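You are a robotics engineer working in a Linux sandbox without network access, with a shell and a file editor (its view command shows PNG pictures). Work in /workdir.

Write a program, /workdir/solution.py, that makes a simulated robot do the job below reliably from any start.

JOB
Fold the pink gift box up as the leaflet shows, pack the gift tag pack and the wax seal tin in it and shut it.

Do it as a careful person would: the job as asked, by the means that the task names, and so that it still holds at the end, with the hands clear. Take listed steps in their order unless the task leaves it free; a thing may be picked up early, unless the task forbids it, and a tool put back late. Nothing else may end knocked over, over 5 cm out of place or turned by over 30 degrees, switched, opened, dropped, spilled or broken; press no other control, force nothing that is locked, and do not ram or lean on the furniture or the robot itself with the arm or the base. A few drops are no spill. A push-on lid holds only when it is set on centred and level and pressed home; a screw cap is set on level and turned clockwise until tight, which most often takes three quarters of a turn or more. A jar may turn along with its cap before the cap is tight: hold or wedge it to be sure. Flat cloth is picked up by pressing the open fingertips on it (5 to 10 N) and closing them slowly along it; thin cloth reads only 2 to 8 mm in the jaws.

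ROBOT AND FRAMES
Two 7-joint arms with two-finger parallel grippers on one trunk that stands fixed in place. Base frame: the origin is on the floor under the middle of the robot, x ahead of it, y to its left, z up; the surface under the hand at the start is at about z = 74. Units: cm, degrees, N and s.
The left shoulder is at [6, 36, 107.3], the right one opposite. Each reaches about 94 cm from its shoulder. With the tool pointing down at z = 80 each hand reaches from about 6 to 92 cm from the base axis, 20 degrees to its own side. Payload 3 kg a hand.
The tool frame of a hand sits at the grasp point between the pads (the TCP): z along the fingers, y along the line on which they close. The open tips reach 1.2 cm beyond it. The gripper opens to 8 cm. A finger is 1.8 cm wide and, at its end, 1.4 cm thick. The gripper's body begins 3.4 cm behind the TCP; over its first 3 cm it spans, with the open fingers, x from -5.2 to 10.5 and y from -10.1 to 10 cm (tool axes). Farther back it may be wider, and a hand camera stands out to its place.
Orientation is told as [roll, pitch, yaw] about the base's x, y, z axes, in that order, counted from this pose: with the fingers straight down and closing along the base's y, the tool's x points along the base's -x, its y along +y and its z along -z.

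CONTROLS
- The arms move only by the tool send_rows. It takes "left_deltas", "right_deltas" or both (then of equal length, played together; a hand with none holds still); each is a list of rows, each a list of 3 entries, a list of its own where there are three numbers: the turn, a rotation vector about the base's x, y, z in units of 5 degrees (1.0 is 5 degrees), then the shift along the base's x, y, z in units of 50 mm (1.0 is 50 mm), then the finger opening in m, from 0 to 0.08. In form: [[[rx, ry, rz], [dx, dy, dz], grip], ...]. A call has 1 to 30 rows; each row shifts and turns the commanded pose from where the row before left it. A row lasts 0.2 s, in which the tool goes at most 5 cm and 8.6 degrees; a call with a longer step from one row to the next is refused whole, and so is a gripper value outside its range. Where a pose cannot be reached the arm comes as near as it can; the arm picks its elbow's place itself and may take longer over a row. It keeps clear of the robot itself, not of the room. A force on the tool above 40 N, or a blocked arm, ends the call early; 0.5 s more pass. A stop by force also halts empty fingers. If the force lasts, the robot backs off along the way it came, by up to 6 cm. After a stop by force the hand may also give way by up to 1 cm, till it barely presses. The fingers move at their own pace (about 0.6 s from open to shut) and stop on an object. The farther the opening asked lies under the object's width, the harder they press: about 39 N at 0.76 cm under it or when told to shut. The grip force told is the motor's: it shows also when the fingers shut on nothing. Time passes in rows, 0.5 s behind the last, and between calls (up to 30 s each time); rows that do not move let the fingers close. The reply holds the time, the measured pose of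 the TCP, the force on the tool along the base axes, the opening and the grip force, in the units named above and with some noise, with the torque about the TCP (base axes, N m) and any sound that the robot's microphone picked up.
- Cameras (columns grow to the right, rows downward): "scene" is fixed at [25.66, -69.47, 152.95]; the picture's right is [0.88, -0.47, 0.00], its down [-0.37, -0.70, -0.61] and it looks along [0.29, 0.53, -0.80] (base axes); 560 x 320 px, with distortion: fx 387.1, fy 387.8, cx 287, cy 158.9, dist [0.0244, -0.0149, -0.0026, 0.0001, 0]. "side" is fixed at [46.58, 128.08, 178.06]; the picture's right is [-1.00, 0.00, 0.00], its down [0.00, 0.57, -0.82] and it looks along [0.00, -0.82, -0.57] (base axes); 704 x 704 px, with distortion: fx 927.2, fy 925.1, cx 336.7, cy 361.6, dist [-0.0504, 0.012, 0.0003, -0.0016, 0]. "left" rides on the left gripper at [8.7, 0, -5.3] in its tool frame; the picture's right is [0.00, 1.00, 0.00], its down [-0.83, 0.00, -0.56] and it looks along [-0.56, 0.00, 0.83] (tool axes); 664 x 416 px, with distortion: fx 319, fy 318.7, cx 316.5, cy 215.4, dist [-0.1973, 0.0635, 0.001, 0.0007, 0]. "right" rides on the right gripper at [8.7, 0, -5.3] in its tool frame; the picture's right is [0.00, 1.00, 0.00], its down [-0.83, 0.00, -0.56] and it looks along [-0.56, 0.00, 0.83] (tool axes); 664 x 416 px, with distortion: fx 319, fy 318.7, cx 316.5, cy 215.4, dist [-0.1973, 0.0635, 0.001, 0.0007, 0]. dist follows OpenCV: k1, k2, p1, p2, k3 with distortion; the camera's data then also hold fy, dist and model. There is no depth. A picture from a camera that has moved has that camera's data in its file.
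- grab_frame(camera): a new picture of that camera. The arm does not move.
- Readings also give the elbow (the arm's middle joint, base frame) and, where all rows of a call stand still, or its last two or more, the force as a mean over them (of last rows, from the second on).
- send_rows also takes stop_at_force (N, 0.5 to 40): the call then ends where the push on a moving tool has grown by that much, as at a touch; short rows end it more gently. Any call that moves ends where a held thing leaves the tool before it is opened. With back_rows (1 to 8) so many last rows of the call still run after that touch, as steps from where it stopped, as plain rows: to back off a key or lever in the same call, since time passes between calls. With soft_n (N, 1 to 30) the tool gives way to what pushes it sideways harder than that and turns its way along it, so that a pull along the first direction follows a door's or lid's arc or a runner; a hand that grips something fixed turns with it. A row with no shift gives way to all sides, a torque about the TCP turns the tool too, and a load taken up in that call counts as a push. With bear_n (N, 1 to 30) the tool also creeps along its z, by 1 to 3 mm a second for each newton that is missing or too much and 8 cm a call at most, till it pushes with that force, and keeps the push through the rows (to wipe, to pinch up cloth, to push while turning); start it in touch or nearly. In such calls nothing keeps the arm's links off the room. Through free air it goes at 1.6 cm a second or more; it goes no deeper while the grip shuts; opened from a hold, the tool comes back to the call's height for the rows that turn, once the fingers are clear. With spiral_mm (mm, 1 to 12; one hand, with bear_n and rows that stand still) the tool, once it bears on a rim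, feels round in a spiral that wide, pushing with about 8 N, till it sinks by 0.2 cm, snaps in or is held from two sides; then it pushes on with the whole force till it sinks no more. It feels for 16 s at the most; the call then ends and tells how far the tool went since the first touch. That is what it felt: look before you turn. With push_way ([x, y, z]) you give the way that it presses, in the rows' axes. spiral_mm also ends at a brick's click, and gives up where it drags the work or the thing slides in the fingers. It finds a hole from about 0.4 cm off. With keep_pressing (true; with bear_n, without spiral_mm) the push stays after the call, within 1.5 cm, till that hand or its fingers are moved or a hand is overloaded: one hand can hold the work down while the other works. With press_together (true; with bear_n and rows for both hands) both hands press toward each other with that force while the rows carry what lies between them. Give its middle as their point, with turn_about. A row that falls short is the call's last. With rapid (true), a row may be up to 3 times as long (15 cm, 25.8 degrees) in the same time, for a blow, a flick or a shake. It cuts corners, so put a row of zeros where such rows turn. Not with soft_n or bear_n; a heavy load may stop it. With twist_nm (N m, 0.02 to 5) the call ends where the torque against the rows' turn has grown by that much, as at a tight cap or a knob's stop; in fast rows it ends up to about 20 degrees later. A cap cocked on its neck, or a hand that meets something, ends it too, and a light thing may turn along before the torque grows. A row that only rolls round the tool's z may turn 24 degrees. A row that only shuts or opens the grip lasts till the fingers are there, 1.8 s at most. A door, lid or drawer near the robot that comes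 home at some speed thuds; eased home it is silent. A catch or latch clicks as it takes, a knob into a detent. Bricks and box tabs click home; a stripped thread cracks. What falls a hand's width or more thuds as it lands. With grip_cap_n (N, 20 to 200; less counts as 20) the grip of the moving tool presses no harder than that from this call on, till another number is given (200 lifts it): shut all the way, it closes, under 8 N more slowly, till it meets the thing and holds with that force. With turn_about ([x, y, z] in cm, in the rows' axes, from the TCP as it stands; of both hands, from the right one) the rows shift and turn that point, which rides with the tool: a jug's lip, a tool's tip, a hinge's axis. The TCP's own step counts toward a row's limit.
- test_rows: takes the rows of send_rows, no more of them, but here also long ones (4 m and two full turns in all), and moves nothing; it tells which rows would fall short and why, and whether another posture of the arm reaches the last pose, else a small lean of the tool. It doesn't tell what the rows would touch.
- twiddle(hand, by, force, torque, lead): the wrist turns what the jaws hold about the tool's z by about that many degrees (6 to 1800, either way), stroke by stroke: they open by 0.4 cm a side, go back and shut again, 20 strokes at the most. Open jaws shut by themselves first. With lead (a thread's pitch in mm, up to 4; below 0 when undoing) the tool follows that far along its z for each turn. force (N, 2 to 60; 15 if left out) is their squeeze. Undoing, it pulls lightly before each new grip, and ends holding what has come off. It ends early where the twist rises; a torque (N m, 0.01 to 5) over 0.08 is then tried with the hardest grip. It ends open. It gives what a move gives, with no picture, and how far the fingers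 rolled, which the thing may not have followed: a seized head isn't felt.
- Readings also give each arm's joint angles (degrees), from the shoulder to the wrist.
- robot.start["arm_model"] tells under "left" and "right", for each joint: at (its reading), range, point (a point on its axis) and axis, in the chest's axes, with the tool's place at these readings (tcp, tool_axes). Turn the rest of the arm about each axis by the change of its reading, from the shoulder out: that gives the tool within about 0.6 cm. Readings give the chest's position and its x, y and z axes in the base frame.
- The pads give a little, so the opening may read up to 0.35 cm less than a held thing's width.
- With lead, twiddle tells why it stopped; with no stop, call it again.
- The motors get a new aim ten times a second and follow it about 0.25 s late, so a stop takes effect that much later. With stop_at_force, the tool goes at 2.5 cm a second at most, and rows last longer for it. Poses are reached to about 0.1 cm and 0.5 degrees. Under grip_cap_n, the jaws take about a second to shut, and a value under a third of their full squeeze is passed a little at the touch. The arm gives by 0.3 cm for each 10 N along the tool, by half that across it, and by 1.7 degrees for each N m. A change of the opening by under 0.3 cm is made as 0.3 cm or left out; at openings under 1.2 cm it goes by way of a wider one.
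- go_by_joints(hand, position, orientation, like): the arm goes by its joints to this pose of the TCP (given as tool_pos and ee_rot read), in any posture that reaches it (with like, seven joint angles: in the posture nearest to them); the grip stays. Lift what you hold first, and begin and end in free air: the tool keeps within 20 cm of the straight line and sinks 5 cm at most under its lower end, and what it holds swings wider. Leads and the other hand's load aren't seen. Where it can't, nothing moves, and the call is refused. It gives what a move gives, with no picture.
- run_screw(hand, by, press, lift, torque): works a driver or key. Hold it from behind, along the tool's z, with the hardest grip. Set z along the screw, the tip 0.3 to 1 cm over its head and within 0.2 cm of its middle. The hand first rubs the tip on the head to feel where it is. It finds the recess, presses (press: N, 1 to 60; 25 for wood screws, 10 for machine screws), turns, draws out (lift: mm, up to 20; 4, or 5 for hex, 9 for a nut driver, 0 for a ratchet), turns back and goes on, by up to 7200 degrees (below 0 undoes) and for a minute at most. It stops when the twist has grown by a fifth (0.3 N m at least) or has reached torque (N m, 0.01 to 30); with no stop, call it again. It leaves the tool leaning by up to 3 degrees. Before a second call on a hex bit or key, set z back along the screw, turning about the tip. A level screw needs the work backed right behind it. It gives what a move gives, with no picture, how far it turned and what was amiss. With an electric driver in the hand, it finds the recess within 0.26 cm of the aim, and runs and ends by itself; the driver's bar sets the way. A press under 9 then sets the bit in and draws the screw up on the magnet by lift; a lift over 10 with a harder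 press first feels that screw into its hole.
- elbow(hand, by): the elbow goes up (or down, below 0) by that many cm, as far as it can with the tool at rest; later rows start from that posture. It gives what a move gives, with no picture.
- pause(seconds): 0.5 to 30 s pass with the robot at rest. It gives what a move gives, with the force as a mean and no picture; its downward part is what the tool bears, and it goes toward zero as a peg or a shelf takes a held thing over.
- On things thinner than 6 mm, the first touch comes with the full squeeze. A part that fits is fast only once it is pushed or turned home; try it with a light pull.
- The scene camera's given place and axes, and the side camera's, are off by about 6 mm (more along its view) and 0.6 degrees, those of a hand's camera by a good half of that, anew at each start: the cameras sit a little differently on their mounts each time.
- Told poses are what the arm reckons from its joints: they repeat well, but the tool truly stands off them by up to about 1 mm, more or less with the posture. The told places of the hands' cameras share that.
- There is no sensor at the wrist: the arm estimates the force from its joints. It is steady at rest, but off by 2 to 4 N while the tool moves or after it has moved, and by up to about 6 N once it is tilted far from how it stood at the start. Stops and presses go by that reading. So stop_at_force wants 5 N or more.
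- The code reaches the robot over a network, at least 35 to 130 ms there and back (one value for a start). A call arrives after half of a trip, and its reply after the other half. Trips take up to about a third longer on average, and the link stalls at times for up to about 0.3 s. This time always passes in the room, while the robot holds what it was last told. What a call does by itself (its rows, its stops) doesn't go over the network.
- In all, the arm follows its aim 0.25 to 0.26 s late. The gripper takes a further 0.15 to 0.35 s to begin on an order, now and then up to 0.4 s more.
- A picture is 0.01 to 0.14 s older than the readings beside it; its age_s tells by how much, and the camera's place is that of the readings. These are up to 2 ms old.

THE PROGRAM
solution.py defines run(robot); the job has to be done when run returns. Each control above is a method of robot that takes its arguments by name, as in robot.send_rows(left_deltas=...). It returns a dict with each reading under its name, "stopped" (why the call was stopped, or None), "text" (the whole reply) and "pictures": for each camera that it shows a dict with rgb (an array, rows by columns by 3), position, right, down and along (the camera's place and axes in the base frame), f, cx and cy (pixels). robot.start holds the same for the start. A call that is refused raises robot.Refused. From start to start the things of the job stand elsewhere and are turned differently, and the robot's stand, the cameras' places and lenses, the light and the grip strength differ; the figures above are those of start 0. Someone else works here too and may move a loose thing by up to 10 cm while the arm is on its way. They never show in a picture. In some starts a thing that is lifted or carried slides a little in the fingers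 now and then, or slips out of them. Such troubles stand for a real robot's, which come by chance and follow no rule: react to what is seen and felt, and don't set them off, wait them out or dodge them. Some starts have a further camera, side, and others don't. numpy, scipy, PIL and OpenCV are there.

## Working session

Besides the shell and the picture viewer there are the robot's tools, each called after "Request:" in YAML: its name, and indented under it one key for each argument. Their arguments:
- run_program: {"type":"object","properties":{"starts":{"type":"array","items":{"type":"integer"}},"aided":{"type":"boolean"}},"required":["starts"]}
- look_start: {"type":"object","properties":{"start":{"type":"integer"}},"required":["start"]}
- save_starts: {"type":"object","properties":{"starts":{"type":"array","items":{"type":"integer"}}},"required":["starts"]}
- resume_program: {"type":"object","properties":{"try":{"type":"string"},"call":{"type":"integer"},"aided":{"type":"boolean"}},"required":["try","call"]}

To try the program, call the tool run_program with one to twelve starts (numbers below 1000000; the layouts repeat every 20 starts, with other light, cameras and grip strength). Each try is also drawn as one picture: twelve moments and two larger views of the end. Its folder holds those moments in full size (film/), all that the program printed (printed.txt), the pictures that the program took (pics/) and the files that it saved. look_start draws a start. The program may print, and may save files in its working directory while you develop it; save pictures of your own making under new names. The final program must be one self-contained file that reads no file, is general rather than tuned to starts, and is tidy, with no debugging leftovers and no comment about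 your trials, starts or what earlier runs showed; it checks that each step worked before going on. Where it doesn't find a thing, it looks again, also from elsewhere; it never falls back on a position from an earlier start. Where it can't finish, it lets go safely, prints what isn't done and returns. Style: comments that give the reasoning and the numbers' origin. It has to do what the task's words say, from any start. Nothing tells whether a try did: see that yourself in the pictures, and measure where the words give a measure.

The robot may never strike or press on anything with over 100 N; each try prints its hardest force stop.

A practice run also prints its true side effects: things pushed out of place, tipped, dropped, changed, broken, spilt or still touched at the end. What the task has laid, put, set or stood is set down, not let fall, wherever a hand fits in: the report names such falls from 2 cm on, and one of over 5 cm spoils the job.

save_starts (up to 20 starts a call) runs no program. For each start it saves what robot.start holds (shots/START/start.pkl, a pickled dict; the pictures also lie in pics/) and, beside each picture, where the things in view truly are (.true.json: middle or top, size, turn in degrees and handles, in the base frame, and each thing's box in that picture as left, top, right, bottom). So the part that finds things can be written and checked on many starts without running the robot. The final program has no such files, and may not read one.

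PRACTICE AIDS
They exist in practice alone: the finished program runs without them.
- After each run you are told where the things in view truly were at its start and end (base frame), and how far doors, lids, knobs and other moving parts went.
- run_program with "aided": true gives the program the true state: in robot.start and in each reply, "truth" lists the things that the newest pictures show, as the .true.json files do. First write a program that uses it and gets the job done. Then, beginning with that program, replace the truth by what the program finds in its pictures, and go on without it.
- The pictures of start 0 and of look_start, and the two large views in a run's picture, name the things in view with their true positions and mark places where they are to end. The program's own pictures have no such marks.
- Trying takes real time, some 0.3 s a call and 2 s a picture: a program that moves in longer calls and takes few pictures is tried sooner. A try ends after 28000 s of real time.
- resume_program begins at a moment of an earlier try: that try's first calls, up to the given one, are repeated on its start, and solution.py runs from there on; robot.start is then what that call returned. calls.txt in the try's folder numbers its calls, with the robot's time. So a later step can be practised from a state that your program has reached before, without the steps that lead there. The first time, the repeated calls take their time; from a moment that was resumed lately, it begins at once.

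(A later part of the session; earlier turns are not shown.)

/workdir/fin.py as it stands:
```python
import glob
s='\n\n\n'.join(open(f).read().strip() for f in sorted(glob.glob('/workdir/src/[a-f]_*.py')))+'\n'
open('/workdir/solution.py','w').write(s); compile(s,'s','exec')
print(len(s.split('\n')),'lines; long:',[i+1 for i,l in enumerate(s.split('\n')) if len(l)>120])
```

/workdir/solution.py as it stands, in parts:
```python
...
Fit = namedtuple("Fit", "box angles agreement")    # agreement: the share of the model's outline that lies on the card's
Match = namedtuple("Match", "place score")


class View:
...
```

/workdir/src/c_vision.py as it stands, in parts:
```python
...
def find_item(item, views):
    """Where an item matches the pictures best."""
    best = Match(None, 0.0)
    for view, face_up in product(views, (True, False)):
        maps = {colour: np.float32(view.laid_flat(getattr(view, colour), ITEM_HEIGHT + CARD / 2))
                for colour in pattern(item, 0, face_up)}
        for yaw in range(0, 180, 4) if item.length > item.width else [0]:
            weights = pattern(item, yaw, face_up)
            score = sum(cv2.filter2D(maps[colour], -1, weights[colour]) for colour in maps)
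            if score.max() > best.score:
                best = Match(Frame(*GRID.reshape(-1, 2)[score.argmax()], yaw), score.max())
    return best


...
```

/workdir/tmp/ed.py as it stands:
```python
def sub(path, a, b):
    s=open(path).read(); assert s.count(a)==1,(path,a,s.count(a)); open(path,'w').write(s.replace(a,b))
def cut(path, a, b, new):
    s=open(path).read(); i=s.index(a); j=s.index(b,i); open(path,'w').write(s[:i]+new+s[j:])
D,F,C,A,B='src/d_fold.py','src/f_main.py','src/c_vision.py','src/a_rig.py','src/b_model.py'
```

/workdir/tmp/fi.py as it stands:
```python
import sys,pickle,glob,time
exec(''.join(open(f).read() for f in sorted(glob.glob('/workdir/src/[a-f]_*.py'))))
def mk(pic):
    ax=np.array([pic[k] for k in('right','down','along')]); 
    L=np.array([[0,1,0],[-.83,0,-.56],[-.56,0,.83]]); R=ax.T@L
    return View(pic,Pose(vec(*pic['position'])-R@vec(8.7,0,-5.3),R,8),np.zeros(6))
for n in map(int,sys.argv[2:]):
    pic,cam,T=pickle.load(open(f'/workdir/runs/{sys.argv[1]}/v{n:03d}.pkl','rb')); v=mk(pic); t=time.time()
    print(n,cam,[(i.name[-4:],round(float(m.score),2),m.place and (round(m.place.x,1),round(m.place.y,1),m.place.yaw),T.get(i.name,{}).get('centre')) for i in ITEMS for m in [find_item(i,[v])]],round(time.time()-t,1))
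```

```bash
cd /workdir && python tmp/fi.py 134_start263 385 387 402 549 560 579 403 2>&1 | cut -c1-260; cat src/f_main.py
```

```text
385 left [('pack', 0.03, (np.float64(33.3), np.float64(-10.3), 56), [34.3, 40.9, 74.8]), (' tin', 0.84, (np.float64(43.2), np.float64(32.8), 0), [43.2, 33.1, 74.8])] 3.2
387 left [('pack', 0.22, (np.float64(34.5), np.float64(38.3), 4), [34.3, 40.9, 74.8]), (' tin', 0.78, (np.float64(43.2), np.float64(32.9), 0), [43.2, 33.1, 74.8])] 3.2
402 left [('pack', 0.78, (np.float64(35.1), np.float64(40.9), 0), [34.3, 40.9, 74.8]), (' tin', 0.38, (np.float64(63.9), np.float64(3.2), 0), [43.2, 33.1, 74.8])] 3.2
549 left [('pack', 0.81, (np.float64(34.8), np.float64(40.9), 0), [34.3, 40.9, 74.8]), (' tin', 0.36, (np.float64(43.1), np.float64(34.4), 0), [43.2, 33.1, 74.8])] 2.5
560 left [('pack', 0.83, (np.float64(42.5), np.float64(29.3), 0), [42.5, 29.7, 76.0]), (' tin', 0.61, (np.float64(43.2), np.float64(33.2), 0), [43.2, 33.3, 74.8])] 1.9
579 left [('pack', 0.82, (np.float64(42.8), np.float64(29.3), 0), [42.5, 29.7, 76.0]), (' tin', 0.79, (np.float64(43.2), np.float64(33.2), 0), [43.2, 33.3, 74.8])] 2.2
403 right [('pack', 0.23, (np.float64(60.9), np.float64(-33.7), 0), [34.3, 40.9, 74.8]), (' tin', 0.5, (np.float64(63.8), np.float64(-33.1), 0), [43.2, 33.1, 74.8])] 2.0
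# ------------------------------------------------------------------------------------------------------- the job

Item = namedtuple("Item", "name width length parking place yaw")
ITEM_HEIGHT = 1.7
OVER_RIM = RIM + 1.5    # the pads hold an item by 1.45 cm, so it clears the rim however far it slides in them
# In the box the pack lies across at the back and the tin before it, 1 cm clear of each other and of the flap's way.
ITEMS = (Item("gift tag pack", 5.2, 9.0, (48, 43), (0, -3.1), 0),
         Item("wax seal tin", 4.8, 4.8, (60, 40), (0, 2.9), -90))
SIDES = (1, -1)
# Joint angles for the two looking poses with the elbow swung out by about 40 degrees (worked out from the arm model).
SURVEY_POSTURE, LOOK_POSTURE = [-60, 31, 88, 105, -18, 95, 35], [-82, 43, 101, 151, -54, 54, -30]
LOOKOUTS = (53.5, 47, 60)    # how far ahead the hands stand for a view from high up: first choice, then the others
STRIP, BACK_STRIP = ("front wall", "wall top", "inner wall"), ("back wall", "lid", "flap")
AGREES = 0.8    # a true fit has nine tenths of its outline on the card's, a false one at most three quarters


def both(name, angle):
    return {(name, s): angle for s in SIDES}


def side_up(s):
    """Folding a side over presses its ears on the flat panels, which bends them back a little."""
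    return {("side", s): SIDE_REST, ("front ear", s): -24, ("back ear", s): -24}


class Job:
    def __init__(self, robot):
        self.rig = Rig(robot)
        self.box, self.angles = None, dict.fromkeys(PANELS, 0.0)
        self.items, self.room, self.bench = {}, None, None
        self.mounts = {hand: np.zeros(6) for hand in HANDS}

    # Looking

    def view(self, hand):
        return View(self.rig.picture(hand), self.rig.measured(hand), self.mounts[hand])

    def overview(self, x=LOOKOUTS[0]):
        """Both cameras look down from 42 cm, and between them see all of the table that the work needs."""
        rig = self.rig
        rig.rise(dict.fromkeys(HANDS, 12))
        rig.travel({hand: [Pose(vec(x, y, 110), turn("y", 24) @ DOWN, 8)] for hand, y in zip(HANDS, (20, -24))})
        rig.elbows_out(HANDS, SURVEY_POSTURE)
        return [self.view(hand) for hand in HANDS]

    def close_view(self):
        """From over the box's front, with the back hand out of sight behind the lid."""
        rig, box = self.rig, self.box
        poses = {FRONT: box.pose((0, 9, 18), TO_FRONT, 8), BACK: box.pose((0, -35, 16), TO_BACK)}
        rig.travel({hand: [Pose(vec(*rig.told[hand].pos[:2], max(rig.told[hand].pos[2], TABLE + 12))), pose]
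                    for hand, pose in poses.items()})
        rig.elbows_out(HANDS, LOOK_POSTURE)
        return [self.view(FRONT)]

    def fit(self, views, expected):
        """Fits the box near its last place or, failing that, wherever it is."""
        fit = fit_box(views, self.box, self.angles, expected)
        elsewhere = seek_box(views, fit.angles) if fit.agreement < AGREES else None
        if elsewhere:
            fit = max(fit, fit_box(views, elsewhere, self.angles, expected), key=lambda fit: fit.agreement)
        return fit

    def survey(self, expected=None):
        """Finds the box and the free room from high up."""
        for x, enough in zip(LOOKOUTS, (AGREES, 0.7, 0.5)):
            views = self.overview(x)
            fit = self.fit(views, expected or {})
            if fit.agreement > enough:
                self.box, self.angles = fit.box, fit.angles
                self.room = Room(views, self.box, self.angles)
                return views
        raise GiveUp("finding the box")

    def look(self, expected=None):
        """Finds the box and its angles from close by. If it is not where it was, it is sought and looked at anew."""
        for enough in AGREES, AGREES, 0.7, 0.6:
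            views = self.close_view()
            fit = fit_box(views, self.box, self.angles, expected or {})
            moved = np.linalg.norm(fit.box.origin - self.box.origin) > 4 or abs(wrap(fit.box.yaw - self.box.yaw)) > 15
            if fit.agreement < enough:
                self.box = self.fit(self.overview(), expected or {}).box
                continue
            self.box = fit.box
            if not moved:
                self.angles = fit.angles
                return views
        raise GiveUp("finding the box")

    def look_from_side(self, views, hand, v, height, unsure):
        """Adds a view across the box to those from its front, where the lid's and the flap's angles hardly show."""
        self.rig.travel({hand: [self.box.pose((-6, v, height), DOWN, 8)]})
        self.box, self.angles, _ = fit_box([*views, self.view(hand)], self.box, self.angles, unsure)

    def calibrate(self):
        """The cameras sit some millimetres off their told places. Views of the flat blank from three sides show by
        how much, since that error turns with the hand and the blank does not."""
        rig, mounts = self.rig, list(self.mounts.values())
        for enough in 0.9, 0.8, 0.7:
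            for mount in mounts:
                mount[:] = 0
            for x in LOOKOUTS:
                views = self.overview(x)
                self.box = seek_box(views, self.angles)
                if self.box:
                    break
            else:
                break
            over = vec(min(self.box.x, 50), max(self.box.y + 4, -10), TABLE + 21)    # within the left arm's reach
            rig.travel({BACK: [Pose(vec(48, -50, 108), DOWN)]})
            for yaw, aside in (0, (-5, 0, 0)), (-90, (0, 8, 0)), (-165, (4, 2, 0)):
                rig.travel({FRONT: [Pose(over + aside, turn("z", yaw) @ DOWN)]})
                views.append(self.view(FRONT))
            rig.travel({FRONT: [Pose(vec(48, 20, 100), TO_FRONT)]})
            fit = fine_fit(views, self.box, self.angles, mounts=mounts)
            if fit.agreement > enough:
                self.box, self.room = fit.box, Room(views[:2], fit.box, self.angles)
                return views[:2]
        raise GiveUp("finding the flat blank")

    # Trying

    def back_off(self, height=12):
        """Lets go of the card, if a hand has it, and takes both hands up."""
        rig = self.rig
        for hand in HANDS:
            for _ in range(3):
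                try:
                    rig.resync(hand)
                    if rig.told[hand].grip < 3 and rig.measured(hand).grip > 0.1:
                        rig.grip(hand, min(8, rig.measured(hand).grip + 2.5))
                    rig.rise({hand: height})
                    break
                except Hitch:
                    continue

    def attempt(self, what, action):
        try:
            action()
            return True
        except Hitch as hitch:
            print(f"{what}: {hitch}")
            self.back_off()
            return False

    def insist(self, what, action):
        if not any(self.attempt(what, action) for _ in range(3)):
            raise GiveUp(what)

    def step(self, what, act, look, done, tries=4):
        """Does a step and looks at the result, until it is seen to be done."""
        for _ in range(tries):
            self.attempt(what, act)
            self.insist(what, look)
            if done():
                return
        raise GiveUp(what)

    def standing(self, *names, least):
        return all(self.angles[name] >= least for name in names)

    def near(self, goal):
        return np.linalg.norm(self.box.origin - goal.origin) < 2.5 and abs(wrap(self.box.yaw - goal.yaw)) < 6

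    # The loose things

    def spot(self, item, views):
        """Finds an item in these views, else from 35 cm over where it was last seen, else from high up."""
        def looks():
            yield views
            if item in self.items:
                self.rig.rise({FRONT: 24})
                self.rig.travel({FRONT: [Pose(self.items[item].world((0, 0, 28)) + (0, 6, 0), TO_FRONT, 8)]})
                yield [self.view(FRONT)]
            yield from map(self.overview, LOOKOUTS)

        best = Match(None, 0.0)
        for pictures in looks():
            best = max(best, find_item(item, pictures), key=lambda match: match.score)
            if best.score > 0.7:    # a clear view scores 0.75 or more, other things on the table 0.55 at most
                break
        if best.score < 0.6:
            raise GiveUp(f"finding the {item.name}")
        self.items[item] = best.place

    def hover_over(self, item):
        """Looks at an item from just over it, last thing before the grasp, since it may have been moved."""
        rig = self.rig
        for _ in range(5):
            above = self.items[item].world((0, 0, 11))
            rig.rise({FRONT: 9})
            rig.travel({FRONT: [Pose(above, self.grasp_turn(item), 8)]})
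            self.spot(item, [self.view(FRONT)])
            if np.linalg.norm(self.items[item].world((0, 0, 11)) - rig.told[FRONT].pos) < 2.5:
                return self.items[item]
        raise Hitch(f"the {item.name} is not where it can be seen from close by")

    def grasp_turn(self, item):
        """Within 30 cm of the shoulder the elbow is at its stop. A degree of lean takes the wrist 0.5 cm farther."""
        spot = self.items[item]
        yaw = wrap(spot.yaw + 45, 180) - 45 if item.length > item.width else -90 if self.in_box(spot, 5) else -45
        out = vec(*spot.origin[:2] - SHOULDERS[FRONT], 0)
        reach = np.linalg.norm(out)
        return spin(np.cross(UP, out / reach), np.clip(2 * (31.5 - reach), 0, 7)) @ turn("z", yaw) @ DOWN

    def in_box(self, spot, margin=0.0):
        u, v, _ = self.box.local(spot.origin)
        return abs(u) < HALF_U + margin and abs(v) < HALF_V + margin

    def carry(self, item, route, floor):
        """Picks an item up and takes it along `route` (x, y, the height of its underside, the hand's yaw) to set it
        down on a surface `floor` over the table. It is kept low, so that it falls little if it slips."""
        rig = self.rig
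        spot = self.hover_over(item)
        base, near_walls = CARD if self.in_box(spot) else 0, self.in_box(spot, 7)
        rot, opening = self.grasp_turn(item), item.width + (1.2 if near_walls else 2.6)
        # The fingertips' lowest corner comes 2.5 mm over what the item lies on.
        grasp = np.abs(rot[2]) @ (HALF_PAD, opening / 2 + FINGER, TIP) + 0.25
        rig.move(FRONT, Pose(spot.world((0, 0, 8)), rot, opening),
                 Pose(spot.world((0, 0, grasp + (RIM if near_walls else ITEM_HEIGHT) + 0.5))))
        # The item may be moved even now. At 1 cm a second, the arm's lag adds under 10 N to a touch on its top.
        if not rig.move(FRONT, Pose(spot.world((0, 0, base + grasp))), stop_at_force=12, step=0.2):
            raise Hitch(f"a finger met something on its way down to the {item.name}")
        rig.grip(FRONT, 0, grip_cap_n=25)
        try:
            if abs(rig.measured(FRONT).grip - item.width + 0.1) > 0.6:
                raise Hitch(f"the jaws do not hold the {item.name} across")
            path = [Pose(vec(x, y, TABLE + height + grasp), turn("z", yaw) @ DOWN) for x, y, height, yaw in route]
            rig.move(FRONT, Pose(spot.world((0, 0, route[0][2] + grasp))), *path,
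                     Pose(vec(*route[-1][:2], TABLE + floor + grasp + 2)), step=3, carrying=True)
        finally:
            if rig.measured(FRONT).grip > 2:
                with suppress(Hitch):
                    rig.move(FRONT, Pose(vec(*rig.told[FRONT].pos[:2], TABLE + floor + grasp)), stop_at_force=9)
                rig.grip(FRONT, min(8, rig.measured(FRONT).grip + 0.9))
            self.items[item] = Frame(*rig.told[FRONT].pos[:2])
            rig.rise({FRONT: 9})

    def park(self, item):
        """The items lie where the blank has to go, so they wait at the far left."""
        def look():
            self.rig.grip(FRONT, 8)
            self.spot(item, [self.view(FRONT)])

        parking = self.room.free_spot(vec(*item.parking), item.length / 2 + 2)
        self.step(f"setting the {item.name} aside", lambda: self.carry(item, [(*parking, 2.4, item.yaw / 2)], 0), look,
                  lambda: self.items[item].y > parking[1] - 4, tries=5)

    def part_from_wall(self, item):
        """After a slip the pack may lie so near the front wall, inside or outside, that no finger fits between.
        Dragged by its top, it would take the box along. So the jaws open between the two: one fingertip presses on
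        the pack, with up to 8 N, while the lean keeps the other clear of it and free to push the wall away."""
        rig, box = self.rig, self.box
        u, v, _ = box.local(self.hover_over(item).origin)
        outside = np.sign(v - EAR_V)
        on_top = vec(u, EAR_V + outside * max(abs(v - EAR_V) - 0.7, 3), ITEM_HEIGHT + (CARD if outside < 0 else 0))
        rot = lean(-4 * outside)
        rig.travel({FRONT: [box.pose(on_top + 4 * UP, rot, 0)]})
        rig.move(FRONT, box.pose(on_top + 0.05 * UP, rot), stop_at_force=7, step=0.2)
        rig.move(FRONT, *[Pose(grip=opening) for opening in np.arange(1.5, 7, 0.5)])
        rig.rise({FRONT: 9})

    def pack(self, item):
        def act():
            box, spot = self.box, self.items[item]
            u, v, _ = box.local(spot.origin)
            if item.length > item.width and abs(u) < HALF_U + 4 and abs(v - EAR_V) < item.width / 2 + 3.6:
                return self.part_from_wall(item)
            route = [(0, 15, 2.4), (0, 14, OVER_RIM), (0, 2.9, OVER_RIM), (*item.place, 4)]
            if self.in_box(spot, 5):
                route = route[2:]
            self.carry(item, [(*box.world((u, v, 0))[:2], height, box.yaw + item.yaw) for u, v, height in route], CARD)

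        def done():
            return np.abs(self.box.local(self.items[item].origin)[:2] - item.place).max() < 1.2

        self.step(f"packing the {item.name}", act, lambda: self.spot(item, self.look()), done, tries=7)

    # The steps, in the leaflet's order

    def clear_table(self):
        def find_all():
            views = self.calibrate()
            for item in ITEMS:
                self.spot(item, views)

        self.insist("finding the things", find_all)
        for item in ITEMS:
            self.park(item)
        self.insist("finding the blank", self.survey)

    def fold_first_side(self):
        """One side is folded where the blank lies, and is then the handle to move it by. Side and hand are the first
        for which the finger has room: from other things, from the robot's body, and from both ends of its reach.
        Within 36 cm of its shoulder the wrist is almost straight, and the arm follows small moves badly."""
        s = near = -1 if abs(self.box.yaw) < 90 else 1

        def as_worked(side, hand):
            yaw = wrap(self.box.yaw, 180)
            upright = Frame(self.box.x, self.box.y, yaw, mirrored=hand == FRONT)
            return upright, side if abs(wrap(self.box.yaw - yaw)) < 90 else -side

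        def room(choice):
            upright, side = as_worked(*choice)
            finger = upright.world([(14.5 * side, -6.2, 0)])[:, :2]
            reach = np.linalg.norm(finger - SHOULDERS[upright.back])
            return min(0, self.room.clearance(finger)[0] - 2, finger[0, 0] - 29, reach - 36, 72 - reach)

        def act():
            nonlocal s
            s, hand = max(((near, FRONT), (near, BACK), (-near, BACK), (-near, FRONT)), key=room)
            fold_side(self.rig, *as_worked(s, hand), self.angles["side", s])

        self.step("folding the first side up", act, lambda: self.survey(side_up(s)),
                  lambda: self.standing(("side", s), least=68))

    def place_blank(self):
        """The place of work is as far from the robot's body as leaves a hand 5 cm of room beyond the blank."""
        rig, s = self.rig, max(SIDES, key=lambda s: self.angles["side", s])
        beyond = GRID[self.room.taken & (GRID[..., 0] > 50) & (np.abs(GRID[..., 1]) < 30)][:, 0].min(initial=np.inf)
        self.bench = Frame(np.clip(beyond - 17.5, 42, 46), 3)

        def act():
            box = self.box
            hand_yaw, stroke = wrap(box.yaw, 180) + 90, []
            for frame in self.room.slide(box, self.angles, self.bench):
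                if stroke and not -5 < hand_yaw + wrap(frame.yaw - box.yaw) < 190:
                    break    # the end of the wrist's range; the rest takes a new grip
                stroke.append(frame)
            # The elbow is at its stop with the hand 31 cm from the shoulder, so a near wall is taken off its middle.
            v = max((0, 2.5, -2.5, 5, -5),
                    key=lambda v: min(34, np.linalg.norm(box.world((s * HALF_U, v, 0))[:2] - SHOULDERS[BACK])))
            rig.travel({FRONT: [Pose(vec(45, 38, 105), TO_FRONT)], BACK: [Pose(rig.told[BACK].pos, TO_BACK)]})
            on_wall = pinch_side(rig, box, BACK, s, v, turn("z", hand_yaw - box.yaw) @ DOWN)
            rig.move(BACK, *map(on_wall, stroke), step=2)
            release(rig, BACK)
            rig.travel({BACK: [Pose(rig.told[BACK].pos + 8 * UP, TO_BACK)]})
            self.box = stroke[-1]

        self.step("bringing the blank between the hands", act, self.survey, lambda: self.near(self.bench), tries=5)

    def fold_second_side(self):
        """The first side is done over if it leans out, as it may where the blank lay at the end of the arm's reach.
        From about 15 degrees on, that lifts its ear so far into the inner wall's way that the two jam."""
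        def fold(s):
            self.step("folding the sides up", lambda: fold_side(self.rig, self.box, s, self.angles["side", s]),
                      lambda: self.look({**both("side", SIDE_REST), **side_up(s)}),
                      lambda: self.standing(("side", s), least=78))

        second, first = sorted(SIDES, key=lambda s: self.angles["side", s])
        fold(second)
        if not self.standing(("side", first), least=81):
            fold(first)

    def fold_front_ears(self):
        rig, ears = self.rig, both("front ear", 89)

        def act():
            box = self.box
            for s in SIDES:
                if not self.standing(("front ear", s), least=30):
                    rig.travel({FRONT: [box.pose((8 * s, 12, 8), TO_FRONT, 4.5)]})
                    pinch_side(rig, box, BACK, s, -6.5, TO_BACK, 4)
                    fold_ear(rig, box, FRONT, s, 1)
                    release(rig, BACK)

        self.step("folding the front ears in", act, lambda: self.look(ears), lambda: self.standing(*ears, least=30))
        # Inside the outline, an ear's angle no longer shows. The pinch has almost straightened the back ears.
        self.angles.update({**ears, **both("back ear", -12)})

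    def fold_front_wall(self):
        def act():
            lift_front(self.rig, self.box, raised=self.angles["front wall"] + self.angles["wall top"] / 2 > 5)

        self.step("folding the front wall up", act, lambda: self.look(dict(zip(STRIP, (47, 9, 8)))),
                  lambda: self.standing("front wall", least=35))

    def fold_inner_wall(self):
        def act():
            crease_inner_wall(self.rig, self.box, [self.angles[name] for name in STRIP])

        def done():
            return self.angles["front wall"] < 30 and sum(self.angles[name] for name in STRIP) > 60

        self.step("creasing the inner wall", act, lambda: self.look(dict(zip(STRIP, (16, 10, 53)))), done)

    def lock_inner_wall(self):
        """Unless its tabs hold, the front wall springs back to about 50 degrees."""
        def act():
            sprung = self.angles["front wall"] > 35 and sum(self.angles[name] for name in STRIP) > 130
            roll_front(self.rig, self.box, sprung)

        locked = dict(zip(STRIP, (89, 79, 100)))
        self.step("locking the inner wall", act, lambda: self.look(locked),
                  lambda: self.standing("front wall", least=80), tries=6)
        self.angles.update({**locked, **both("side", 89), **both("front ear", 89)})

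    def fold_back_ears(self):
        rig, ears = self.rig, both("back ear", 89)

        def act():
            box, rot = self.box, lean(-7, TO_FRONT)
            rig.travel({FRONT: [box.pose((0, 7.35, 8), rot, 0)], BACK: [box.pose((0, -13, 8), TO_BACK, 4.5)]})
            press(rig, box, FRONT, (0, 7.35, RIM), rot, 0, 20)
            for s in SIDES:
                if not self.standing(("back ear", s), least=30):
                    fold_ear(rig, box, BACK, s, -1)

        self.step("folding the back ears in", act, lambda: self.look(ears), lambda: self.standing(*ears, least=30))
        self.angles.update(ears)

    def move_box_along(self):
        """Brings the lid between the hands."""
        rig, goal = self.rig, Frame(self.bench.x + 1, 19)

        def act():
            on_wall = pinch_side(rig, self.box, FRONT, 1, 3, TO_FRONT)
            rig.move(FRONT, on_wall(goal), step=2)
            release(rig, FRONT)
            self.box = goal

        self.step("moving the box along", act, self.look, lambda: self.near(goal))

    def lid_slope(self):
        return self.angles["back wall"] + self.angles["lid"]

    def look_at_lid(self, *angles):
        return self.look(dict(zip(BACK_STRIP, angles)))

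    def fold_back_wall(self):
        rig = self.rig

        def push():
            push_back_up(rig, self.box)
            rig.wait(2.5)
            rig.move(BACK, behind_lid(self.box, 60, 12, 9.5), self.box.pose((0, -28, 9), lean(38, TO_BACK)))

        self.step("lifting the lid off the table", lambda: lift_back(rig, self.box, *map(self.angles.get, BACK_STRIP)),
                  lambda: self.look_at_lid(16, 18, FLAP_LIFTED), lambda: self.lid_slope() > 22)
        self.step("folding the back wall up", push, lambda: self.look_at_lid(38, 19, FLAP_LIFTED),
                  lambda: self.lid_slope() > 44)

    def fold_wings_and_flap(self):
        """These creases need the table behind them, so the lid is laid back for them and then stood up again."""
        rig, wings = self.rig, both("wing", 93)

        def act():
            box = self.box
            rig.travel({BACK: [box.pose((9, -33, 8), TO_BACK, 0)]})
            hold_lid(rig, box, self.angles["back wall"], self.angles["lid"])
            for s in SIDES:
                if not self.standing(("wing", s), least=80):
                    wing, beside = Flap(box, (WING_U * s, -24.2), (s, 0), WING, TO_BACK), (9.5 * s, -27, 6.5)
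                    rig.travel({BACK: [box.pose(beside, TO_BACK)]})
                    fold_over(rig, BACK, wing, self.angles["wing", s], 170)
                    rig.travel({BACK: [box.pose(beside, TO_BACK)]})
            # The flap is bent less, so that it springs against the front wall from inside and holds the lid.
            if not self.standing("flap", least=48):
                fold_over(rig, BACK, lid_flap(rig, box), self.angles["flap"], 125, 15)
            rig.travel({BACK: [box.pose((4.7, -35, 8), DOWN)]})

        def look():
            strip = dict(zip(BACK_STRIP, (12, 12, FLAP_REST)))
            self.look_from_side(self.look({**wings, **strip}), BACK, -24, 22, strip)

        def swing(what, far, rest, done):
            self.step(what, lambda: swing_lid(rig, self.box, [self.angles[name] for name in BACK_STRIP], far, rest),
                      lambda: self.look_at_lid(*rest), done)

        swing("laying the lid back", (0, 24, 24), (10, 19, FLAP_LIFTED), lambda: self.lid_slope() < 42)
        self.angles["flap"] = FLAP_LIFTED    # as the hands have left it, whatever the view from the front made of it
        self.step("folding the lid's wings and flap in", act, look,
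                  lambda: self.standing(*wings, least=80) and self.standing("flap", least=48))
        swing("standing the lid up again", (78, 22, 42), (26, 16, FLAP_REST), lambda: self.lid_slope() > 30)

    def pack_items(self):
        for item in ITEMS:
            self.pack(item)

    def shut_box(self):
        rig, level = self.rig, {"back wall": 87, "lid": 93}

        def act():
            box = self.box
            if self.lid_slope() < 168:
                shut_lid(rig, box)
            else:
                rig.travel({FRONT: [box.pose((0, 16, 12), TO_FRONT)]})
                rig.travel({BACK: [behind_lid(box, 90, 60, 10.7, 10)]})
            press_lid(rig, box)

        def look():
            views = self.look(level)
            if self.lid_slope() > 160:
                self.look_from_side(views, FRONT, 0, 13, {"lid": level["lid"]})

        self.step("shutting the lid", act, look, lambda: self.lid_slope() > 178)

    STEPS = (clear_table, fold_first_side, place_blank, fold_second_side, fold_front_ears, fold_front_wall,
             fold_inner_wall, lock_inner_wall, fold_back_ears, move_box_along, fold_back_wall, fold_wings_and_flap,
             pack_items, shut_box)


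def run(robot):
    job, to_do = Job(robot), list(Job.STEPS)
    try:
        while to_do:
            to_do[0](job)
            del to_do[0]
        print("The box is folded, packed and shut.")
    except (GiveUp, robot.Refused) as trouble:
        print(f"Stopped at: {trouble}. Not done:", ", ".join(step.__name__.replace("_", " ") for step in to_do))
    job.back_off(height=25)
```

```bash
cd /workdir && python - <<'E'
exec(open('tmp/ed.py').read())
sub(C,'''    """Where an item matches the pictures best."""
    best = Match(None, 0.0)
    for view, face_up in product(views, (True, False)):
''','''    """Where an item matches the pictures best. It is sought face down only if it does not show clearly face up."""
    best = Match(None, 0.0)
    for face_up, view in product((True, False), views):
        if not face_up and best.score > CLEAR:
            break
''')
sub(C,'''Match = namedtuple("Match", "place score")
''','''Match = namedtuple("Match", "place score")
CLEAR = 0.7    # an item in clear view scores 0.75 or more, other things on the table 0.55 at most
''')
sub(F,"if best.score > 0.7:    # a clear view scores 0.75 or more, other things on the table 0.55 at most","if best.score > CLEAR:")
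E
python tmp/fi.py 134_start263 385 402 560 403 2>&1 | cut -c1-260; python fin.py; cp solution.py old/final_v5.py; rm -rf old/src_v5; cp -r src old/src_v5; python -m pyflakes solution.py 2>&1 | head; wc solution.py; cat src/d_fold.py
```

```text
385 left [('pack', 0.03, (np.float64(33.3), np.float64(-10.3), 56), [34.3, 40.9, 74.8]), (' tin', 0.84, (np.float64(43.2), np.float64(32.8), 0), [43.2, 33.1, 74.8])] 2.6
402 left [('pack', 0.78, (np.float64(35.1), np.float64(40.9), 0), [34.3, 40.9, 74.8]), (' tin', 0.38, (np.float64(63.9), np.float64(3.2), 0), [43.2, 33.1, 74.8])] 1.9
560 left [('pack', 0.83, (np.float64(42.5), np.float64(29.3), 0), [42.5, 29.7, 76.0]), (' tin', 0.61, (np.float64(43.2), np.float64(33.2), 0), [43.2, 33.3, 74.8])] 2.8
403 right [('pack', 0.23, (np.float64(60.9), np.float64(-33.7), 0), [34.3, 40.9, 74.8]), (' tin', 0.5, (np.float64(63.8), np.float64(-33.1), 0), [43.2, 33.1, 74.8])] 2.8
1426 lines; long: []
python3.13: No module named pyflakes
 1425  9259 72626 solution.py
# ------------------------------------------------------------------------------------------------------- folding

def lean(degrees, rot=DOWN):
    """Leans a hand's wrist towards the box's back (or, below zero, towards its front)."""
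    return turn("x", degrees) @ rot


def way(angle):
    """The direction from the box's back over its top to its front, in which the back wall and the lid swing."""
    return vec(0, -cos(angle), sin(angle))


def press(rig, box, hand, point, rot, opening, force, at=(0, 0, TIP)):
    """Presses fingertips on a point of the card and keeps the push while the other hand works. A hard touch can
    trip the force limit, so the last millimetres are slow, and a trip only starts the press anew."""
    way_down = [box.pose(vec(*point) + over * UP, rot, opening, at) for over in (1.8, 0.9, 0.45, 0.2, 0.05, -0.1)]
    for last in (False, False, True):
        try:
            rig.move(hand, *way_down)
            rig.move(hand, *[Pose()] * 5, bear_n=force, keep_pressing=True, push_way=[0, 0, -1])
            break
        except Hitch:
            if last:
                raise
    rig.resync(hand)
    tip = box.local(rig.told[hand].pos + rig.told[hand].rot @ at)
    if abs(tip[2] - point[2]) > 0.6:
        raise Hitch("the holding hand did not meet the card where it should be")


def hold_flat(rig, box, hand, u, v, opening, yaw=0):
    """Pins a flat panel. 27 N gives about 13 N of friction; the lean keeps the two wrists apart."""
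    rot = turn("z", yaw) @ (lean(-7, TO_FRONT) if hand == box.front else lean(7, TO_BACK))
    rig.travel({hand: [box.pose((u, v, 6.5), rot, opening)]})
    press(rig, box, hand, (u, v, CARD), rot, opening, 27)


class Flap:
    """A flap that lies flat, and the poses of the shut fingers that fold it. They work with the outer face of a
    fingertip, the only flat side it has; places are given for the lower edge of that face."""

    def __init__(self, box, hinge, out, length, rot):
        self.box, self.hinge, self.out, self.length, self.rot = box, vec(*hinge, 0), vec(*out, 0), length, rot
        self.corner = vec(0, 0, TIP) - FINGER * np.round(self.out @ rot)

    def at(self, out, height, tilt=0):
        rot = spin(np.cross(UP, self.out), tilt) @ self.rot
        return self.box.pose(self.hinge + out * self.out + height * UP, rot, 0, self.corner)

    def edge(self, angle, push, below=0.0, tilt=0):
        """Against the free edge of the flap at this angle, pushed in by `push`."""
        return self.at(self.length * cos(angle) + CARD / 2 * sin(angle) - push,
                       max(0, self.length * sin(angle) - below), tilt)

    def face(self, angle, radius, tilt=0):
        """Against the underside of the flap at this angle."""
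        return self.at(radius * cos(angle) + CARD / 2 * sin(angle),
                       radius * sin(angle) + CARD / 2 * (1 - cos(angle)), tilt)


def feel_edge(rig, hand, flap):
    """Finds the flap's edge by touch and moves `flap` there. False if the finger went under it instead."""
    on, beyond = flap.length - 1.8, flap.length + 0.7
    # The card's top gives the height: the fingertip has to pass the table by a hair to meet a 3 mm edge.
    # The pad gives by 0.04 mm a newton.
    rig.move(hand, *[flap.at(on, height) for height in (2, 1, 0.6, 0.4, 0.25, 0.1, -0.05)])
    low = rig.measured(hand).pos[2] + 0.004 * rig.force(hand)[2] - TABLE - TIP - 0.195
    start = flap.at(beyond, low)
    rig.move(hand, flap.at(on, 1.2), flap.at(beyond + 0.3, 1.2), flap.at(beyond + 0.3, low + 0.3),
             flap.at(beyond, low + 0.15), start)
    miss = start.pos[2] - rig.measured(hand).pos[2]
    if abs(miss) > 0.04:
        rig.shift(hand, miss * UP)
    out = flap.box.axes @ flap.out
    # The force estimate jumps as the arm starts, so only a stop that a second try cannot pass is the edge.
    for attempt in range(5):
        gone = (start.pos - rig.measured(hand).pos) @ out
        if rig.shift(hand, (gone - 1.7) * out, stop_at_force=7, step=0.1):
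            return False
        if attempt and (start.pos - rig.measured(hand).pos) @ out - gone < 0.15:
            break
    off = (rig.told[hand].pos - flap.edge(0, 0).pos) @ out + 0.08    # the stop comes 0.8 mm after the touch
    flap.hinge = flap.hinge + off * flap.out + low * UP
    return True


def raise_edge(rig, hand, flap, last):
    """No finger fits under flat card, so its edge is lifted by friction: pushed towards the crease, then along its
    arc. It then rests high enough for a fingertip. The arms give about 1 cm for 22 N, so the push is 13 N. First the
    finger draws back and settles, since feeling may leave it a millimetre high. False if it felt no edge."""
    push = 0.6
    if not feel_edge(rig, hand, flap):
        return False
    rig.move(hand, *[flap.at(flap.length - share * push, -0.03) for share in (*[-0.1] * 3, 0.2, 0.45, 0.7, 0.9, 0.9)],
             *[flap.edge(a, push) for a in (1, 3, 6, *range(10, last + 1, 5))])
    return True


def fold_over(rig, hand, flap, angle, last, tilt=0, seconds=3):
    """Bends a flap that stands at `angle` over to `last`, lets the crease set and backs off along the same arc."""
    length = flap.length
    rig.travel({hand: [flap.at(length - 1.8 if angle < 10 else length + 0.85, 6.5)]})
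    if angle < 10:
        raise_edge(rig, hand, flap, 35)
    push = 0.15 if angle < 10 else 0.45    # an edge that was only seen, not felt, is known to 3 mm

    def tilted(a):
        return tilt * np.clip((a - 35) / 55, 0, 1)

    rig.move(hand, *[flap.at(length + 0.85, height) for height in (2.5, 1, 0.4)],
             *[flap.edge(a, push, 0.75, tilted(a)) for a in range(13, 91, 11)],
             *[flap.face(a, length - 1.1, tilted(a)) for a in (*range(100, last - 3, 12), last)])
    rig.wait(seconds)
    rig.move(hand, *[flap.face(a, length - 0.95, tilted(a)) for a in (145, 120, 90) if a < last],
             flap.at(2.3, length - 1), flap.at(2.3, 6.5))


def fold_side(rig, box, s, angle):
    """Pressed towards 164 degrees, a side wall comes to rest about upright. Its ears prop it up on the flat panels
    and give way only slowly, so it is held longer than the other flaps."""
    rig.travel({box.front: [box.pose((-2.2 * s, 4, 8), lean(-7, TO_FRONT), 7)],
                box.back: [box.pose((12 * s, -8, 8), TO_BACK, 0)]})
    hold_flat(rig, box, box.front, -2.2 * s, 4, 7)
    fold_over(rig, box.back, Flap(box, (HALF_U * s, -6.2), (s, 0), WALL, TO_BACK), angle, 164, seconds=6)


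def pinch_side(rig, box, hand, s, v, rot, outwards=0):
    """Takes a standing side wall between the fingers. Returns the pose on it, as a function of the box's frame."""
    rot = turn("y", s * outwards) @ rot

    def on_wall(frame, height=2.2, grip=None):
        return frame.pose((s * (HALF_U + height * sin(outwards)), v, height), rot, grip)

    rig.travel({hand: [on_wall(box, 6.5, 3.5)]})
    rig.move(hand, on_wall(box), step=1.5)
    rig.grip(hand, 0, grip_cap_n=60)
    return on_wall


def release(rig, hand):
    rig.grip(hand, 3.5)
    rig.rise({hand: 6.5})


def fold_ear(rig, box, hand, s, end):
    """Swings the ear at the front (end 1) or back (end -1) of side s round until it almost lies on that side. One
    finger pushes it; then the jaws close on ear and side together, so the side takes no load. The hand starts far
    out, so it leans in: that keeps it from its own shoulder, and the other finger over low things on the table."""
    rot = TO_FRONT if end > 0 else TO_BACK
    side_u, opening, radius, low = HALF_U + 0.1, 4.5, 3.6, 2.6

    def at(angle, height=low, gap=0.0):
        stand_off = CARD / 2 + gap + FINGER / 2 * abs(cos(angle)) + HALF_PAD * abs(sin(angle))
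        u = side_u - radius * sin(angle) + stand_off * cos(angle)
        v = EAR_V + radius * cos(angle) + stand_off * sin(angle)
        leaning = turn("y", -s * np.clip((60 - angle) / 9, 0, 10)) @ rot
        return box.pose((s * u, end * v, height), leaning, opening, (0, -s * end * (opening + FINGER) / 2, TIP))

    rig.travel({hand: [at(-35, 6.5, 1.0)]})
    rig.move(hand, at(-35, low, 1.0), *[at(a) for a in range(-30, 151, 15)],
             box.pose((s * (side_u - 0.65), end * 5.0, low), rot))
    rig.grip(hand, 1.8)
    rig.wait(2)
    rig.grip(hand, opening)
    rig.move(hand, at(150), at(120), at(90), at(75), at(75, 6.5))


def leading(box, v, height, opening, tilt):
    """The front hand, placed by the outer edge of the fingertip that is nearer to the box's back."""
    return box.pose((1.2, v, height), lean(-tilt), opening, (0, -opening / 2 - FINGER, TIP))


def trailing(box, v, height, opening, tilt):
    """The front hand, placed by the inner edge of its other fingertip."""
    return box.pose((1.2, v, height), lean(-tilt), opening, (0, opening / 2, TIP))


def front_lies_flat(rig, box):
    """Whether the front hand sees card where the strip's last centimetre lay. That needs no fitted camera."""
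    view = View(rig.picture(FRONT), rig.measured(FRONT), np.zeros(6))
    return view.at(view.pink, box.world([(u, 15.7, CARD) for u in range(-5, 1)])).mean() > 0.5


def lift_front(rig, box, raised):
    """Swings the front wall, with wall top and inner wall as one strip, upright. It comes to rest half way."""
    rig.travel({FRONT: [box.pose((1.2, 19, 9), DOWN, 0)], BACK: [box.pose((0, -6, 8), lean(7, TO_BACK), 7)]})
    hold_flat(rig, box, BACK, 0, -4.7, 7)
    flap = Flap(box, (1.2, HALF_V), (0, 1), 9.05, DOWN)
    if not raised:
        rig.move(FRONT, flap.at(flap.length - 1.8, 6))
        if raise_edge(rig, FRONT, flap, 40) and front_lies_flat(rig, box):
            raise Hitch("the edge slipped off the finger")    # met head on, the strip would buckle at the wall top

    def polar(a, radius, tilt):
        """The fingertip reaches 1 cm under the strip's end."""
        return leading(box, flap.hinge[1] + radius * cos(a) - sin(tilt), radius * sin(a) - cos(tilt), 0, tilt)

    rig.move(FRONT, leading(box, 17.5, 4, 0, 0), leading(box, 17.5, 1, 0, 0), leading(box, 17.3, 0.25, 0, 0),
             polar(8, 8.85, 0), polar(13, 8.75, 3), *[polar(a, 8.75, min(22, a / 2.5)) for a in range(20, 101, 10)])
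    rig.wait(1)
    rig.move(FRONT, polar(75, 9.5, 12), polar(55, 11, 20))


def crease_inner_wall(rig, box, angles):
    """Holds the inner wall and bends it by 100 degrees while the front wall goes down again. Unbent, the strip
    would fold at whichever of its three creases gave first."""
    def held(wall, top, inner, grip=None, radius=2.1):
        tip = (vec(0, HALF_V, CARD / 2) + WALL * way(180 - wall) + WALL_TOP * way(180 - wall - top)
               + radius * way(180 - wall - top - inner))
        return box.pose(tip, lean(wall + top + inner - 90), grip)

    start, end = vec(*angles) + (3, 2, 3), vec(3, 14, 103)
    rig.travel({FRONT: [box.pose((0, 17, 13), DOWN, 4), held(*start, 4, 6.5)]})
    rig.move(FRONT, held(*start, 4, 4.5), held(*start))
    rig.grip(FRONT, 0, grip_cap_n=200)
    rig.move(FRONT, *[held(*between) for between in np.linspace(start, end, 13)[1:]])
    rig.wait(2.5)
    rig.move(FRONT, held(20, 8, 65))
    rig.grip(FRONT, 4.2)
    rig.move(FRONT, held(20, 8, 65, radius=7))


def roll_front(rig, box, sprung):
    """Pushes the front wall up, rolls the inner wall over the ears and presses its tabs into the floor's slots."""
    rig.travel({FRONT: [leading(box, 17, 9, 4.2, 0)], BACK: [box.pose((-4.75, -6, 8), lean(7, TO_BACK), 1.3)]})
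    hold_flat(rig, box, BACK, -4.75, -5.2, 1.3, yaw=-8)    # in the corner and turned away: 1 cm between the grippers
    if sprung:
        # After a roll that did not lock, the inner wall is bent far enough to pass under the leading finger.
        rig.move(FRONT, trailing(box, 12, 7, 6.5, 25), trailing(box, 12, 2.2, 6.5, 25))
        upright = (10, 2.6, 6.5, 25), (7.9, 3.5, 6.5, 25), (8, 3.5, 4.2, 22)
        rig.move(FRONT, *[trailing(box, *p) for p in upright], step=1.2)
    else:
        over = (13, 4), (11.5, 4.7), (10, 5.5), (8.2, 6.1), (6.4, 6.2), (4.8, 5.8), (3.7, 5.1)
        rig.move(FRONT, leading(box, 16, 4, 4.2, 0), *[leading(box, *p, 4.2, 12) for p in over], step=1.2)
    # One finger has led the inner wall over the top. The other now backs the front wall while the jaws close.
    for p in ((8.6, 3.4, 3.9, 12), (8.4, 2.7, 3.7, 12), (8.1, 2.0, 3.1, 10), (8.0, 1.85, 2.6, 9), (7.9, 1.7, 2.1, 8),
              (7.9, 1.8, 1.5, 6)):
        rig.move(FRONT, trailing(box, *p), trailing(box, *p))
    seat_tabs(rig, box)
    rig.grip(FRONT, 3)


def seat_tabs(rig, box):
    """Presses on the wall top with the palm, while the jaws keep the tabs over their slots. That takes an opening
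    within 0.7 mm of the three layers' thickness: any wider and the tabs land on the floor, any narrower and the
    pads stick on the front wall. Tilted by 17 degrees, the palm arrives before the fingertips meet the floor."""
    def at(v, height):
        return box.pose((0.2, v, height), turn("y", 17) @ DOWN)

    rig.move(FRONT, at(EAR_V, 1.2), step=0.15)    # slowly, since the pads drag on the springy walls
    opening, rig.clicks = 0.95, 0
    for _ in range(6):
        # A firm pinch draws the hand onto the wall's true middle; a little beyond it, the inner pad does the work.
        rig.grip(FRONT, 0.5)
        rig.wait(0.5)
        middle = box.local(rig.measured(FRONT).pos)[1] + 0.12
        rig.grip(FRONT, 1.6)
        rig.travel({FRONT: [at(middle, 1.2)]}, within=0.03)
        rig.grip(FRONT, opening)
        rig.wait(0.5)
        if rig.reply[FRONT + "_grasp_force"] > 8:
            opening += 0.05
            continue
        rig.travel({FRONT: [at(middle, 1.2)]}, within=0.03)
        # The two tabs click home at 25 to 30 N, most of which goes into bending the wall top.
        with suppress(Hitch):
            for height in 0.5, *np.arange(0.15, -1, -0.12):
                if rig.clicks < 2 and rig.force(FRONT)[2] < 32:
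                    rig.move(FRONT, at(middle, height))
        rig.wait(1)
        if rig.clicks > 1:
            return
        rig.travel({FRONT: [at(middle, 1.2)]})
        opening -= 0.03


def on_lid(wall, lid, radius, behind=0.0):
    """A point of the lid, `radius` from its crease, with the back wall and the lid at these angles."""
    return (vec(0, -HALF_V, CARD / 2) + BACK_WALL * way(wall) + radius * way(wall + lid)
            + behind * way(wall + lid - 90))


def hold_rim(rig, box):
    """Pins the box by the top of its front wall, leaning well out of the way of the lid's flap."""
    rot, at = lean(-40, TO_FRONT), (0.3, 0, TIP)
    rig.travel({FRONT: [box.pose((0, 7.8, 8), rot, 0, at)]})
    press(rig, box, FRONT, (0, 7.8, RIM), rot, 0, 18, at)


def hold_lid(rig, box, wall, lid):
    """Pins the lid on the table. Where it stands a little, the fingertips meet it at the spot that they are to hold,
    since the box slides more easily than they do."""
    rot, edge, radius = lean(-7, TO_FRONT), (-HALF_PAD, 0, TIP), 5
    spot = on_lid(wall, lid, radius, -CARD / 2)
    rig.travel({FRONT: [box.pose(spot + 7 * UP, rot, 3, edge)]})
    rig.move(FRONT, box.pose(vec(*spot[:2], max(spot[2], 2.1)), rot, 3, edge), step=2)
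    press(rig, box, FRONT, on_lid(0, 0, radius - HALF_PAD, -CARD / 2), rot, 3, 27)


def lid_flap(rig, box):
    """Brings the back hand to the lid's flap. It works off the middle, where the two wrists are farther apart."""
    rig.travel({BACK: [box.pose((4.7, -33, 6.5), TO_BACK, 0), box.pose((4.7, -33, 6.5), DOWN)]})
    return Flap(box, (4.7, FLAP_V), (0, -1), FLAP, DOWN)


def lift_back(rig, box, wall, lid, bend):
    """Lifts back wall, lid and flap off the table as one strip, until it stays high enough to be taken hold of."""
    def under(wall, lid, bend, tilt=40, reach=1.5):
        end = on_lid(wall, lid, LID) + FLAP * way(wall + lid + bend) + CARD / 2 * way(wall + lid + bend - 90)
        return box.pose(end + (4.7, 0, 0) - reach * way(90 - tilt), lean(tilt), 0, (0, FINGER, TIP))

    flap = lid_flap(rig, box)
    if wall + lid + bend < 10:
        hold_lid(rig, box, wall, lid)    # held farther off, the strip would buckle under the push on its edge
        rig.move(BACK, flap.at(FLAP - 1.8, 6))
        raise_edge(rig, BACK, flap, 35)
        rig.move(BACK, flap.at(FLAP + 0.85, 2.5))
    rig.move(BACK, *[flap.at(FLAP + 0.85, height) for height in (2.5, 1, 0.4)])
    rig.rise({FRONT: 6.5})
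    hold_flat(rig, box, FRONT, 0, -3, 3)
    # The finger leans more and more, to get under the flap's end as the table leaves it room.
    arc = ((0, 0, 14, 0, 0.6), (0, 0, 24, 10, 1), (2, 1, 30, 20, 1.3), (8, 4, 30, 30), (15, 8, 30, 35), (30, 14, 28),
           (55, 21, 22))
    rig.move(BACK, *[under(*p) for p in arc], step=2)
    rig.wait(2)
    rig.move(BACK, under(25, 6, 15), box.pose((4.7, -36, 10), lean(30)))


def swing_lid(rig, box, start, far, rest):
    """Takes the lid by its flap and bends the creases of back wall, lid and flap from the angles `start` to `far`.
    It lets go at `rest`, about where they spring back to."""
    def held(wall, lid, bend, grip=None, radius=1.7):
        return box.pose(on_lid(wall, lid, LID) + radius * way(wall + lid + bend), lean(90 - wall - lid - bend), grip)

    rig.travel({BACK: [box.pose((0, -33, 22), DOWN, 4), held(*start, 4, 7.5)]})
    hold_rim(rig, box)
    rig.move(BACK, held(*start))
    rig.grip(BACK, 0, grip_cap_n=200)
    rig.move(BACK, *[held(*between) for between in np.linspace(start, far, 13)[1:]])
    rig.wait(2.5)
    rig.move(BACK, *[held(*between) for between in np.linspace(far, rest, 6)[1:]])
    rig.grip(BACK, 4)
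    rig.move(BACK, held(*rest, radius=7.5), box.pose((0, -33, 22), DOWN))


def behind_lid(box, wall, lid, radius, tilt=38):
    """The back hand, with its shut fingertips against the lid's outside."""
    return box.pose(on_lid(wall, lid, radius, CARD / 2), lean(tilt, TO_BACK), 0, (-HALF_PAD, 0, TIP))


def push_back_up(rig, box):
    """Pushes the lid from behind until the back wall stands against the sides. The fingertip slides outwards as it
    goes: its drag brings the wall up before the lid's own crease gives. The hand comes in as low as its camera
    allows, so that the palm passes under the flap's edge; head on, that edge would jam."""
    rig.travel({BACK: [box.pose((0, -32, 16), lean(20, TO_BACK), 0), box.pose((0, -29, 4), lean(38, TO_BACK))]})
    hold_rim(rig, box)
    arc = ((15, 2, 9.3), (28, 4, 9.3), (40, 6, 9.3), (50, 8, 9.4), (60, 10, 9.5), (70, 12, 9.6), (80, 15, 9.8),
           (90, 20, 10), (90, 30, 10.2))
    rig.move(BACK, *[behind_lid(box, *p) for p in arc], step=1.2)


def shut_lid(rig, box):
    """The back hand pushes the lid up and over; the front hand tucks the flap in behind the front wall."""
    def tucker(v, height, tilt=20):
        return box.pose((0, v, height), lean(-tilt, TO_FRONT), 0, (-HALF_PAD, 0, TIP))

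    push_back_up(rig, box)
    try:
        rig.move(BACK, *[behind_lid(box, 90, *p) for p in ((40, 10.4), (50, 10.5), (58, 10.6), (64, 10.7))], step=1.2)
        rig.leave({FRONT: [box.pose((0, 8.8, 5.6), lean(-40, TO_FRONT)), tucker(10, 5.8, 30)]})
        rig.move(BACK, behind_lid(box, 90, 69, 10.7, 35))
        rig.move(FRONT, tucker(8.6, 5.6), tucker(7.5, 5.4), tucker(6.2, 5.3), step=0.5)
        # At 78 degrees the flap's end is 0.7 cm under the rim, and the front hand can leave.
        rig.move(BACK, behind_lid(box, 90, 78, 10.7, 32), step=0.5)
        if rig.force(BACK)[2] > 14:
            raise Hitch("the lid is caught on the rim")
    finally:
        # Straight up, the front hand would catch the flap and bend it back.
        rig.leave({FRONT: [tucker(9, 5.6), tucker(13, 6), tucker(16, 10)]})


def press_lid(rig, box):
    """Presses the lid flush, where friction holds it. It can come up a little as the box settles, hence twice."""
    for _ in range(2):
        rig.move(BACK, *[behind_lid(box, 90, lid, 10.7, 10) for lid in (82, 86, 89)], step=0.5)
        rig.wait(2)
    rig.rise({BACK: 12})
```

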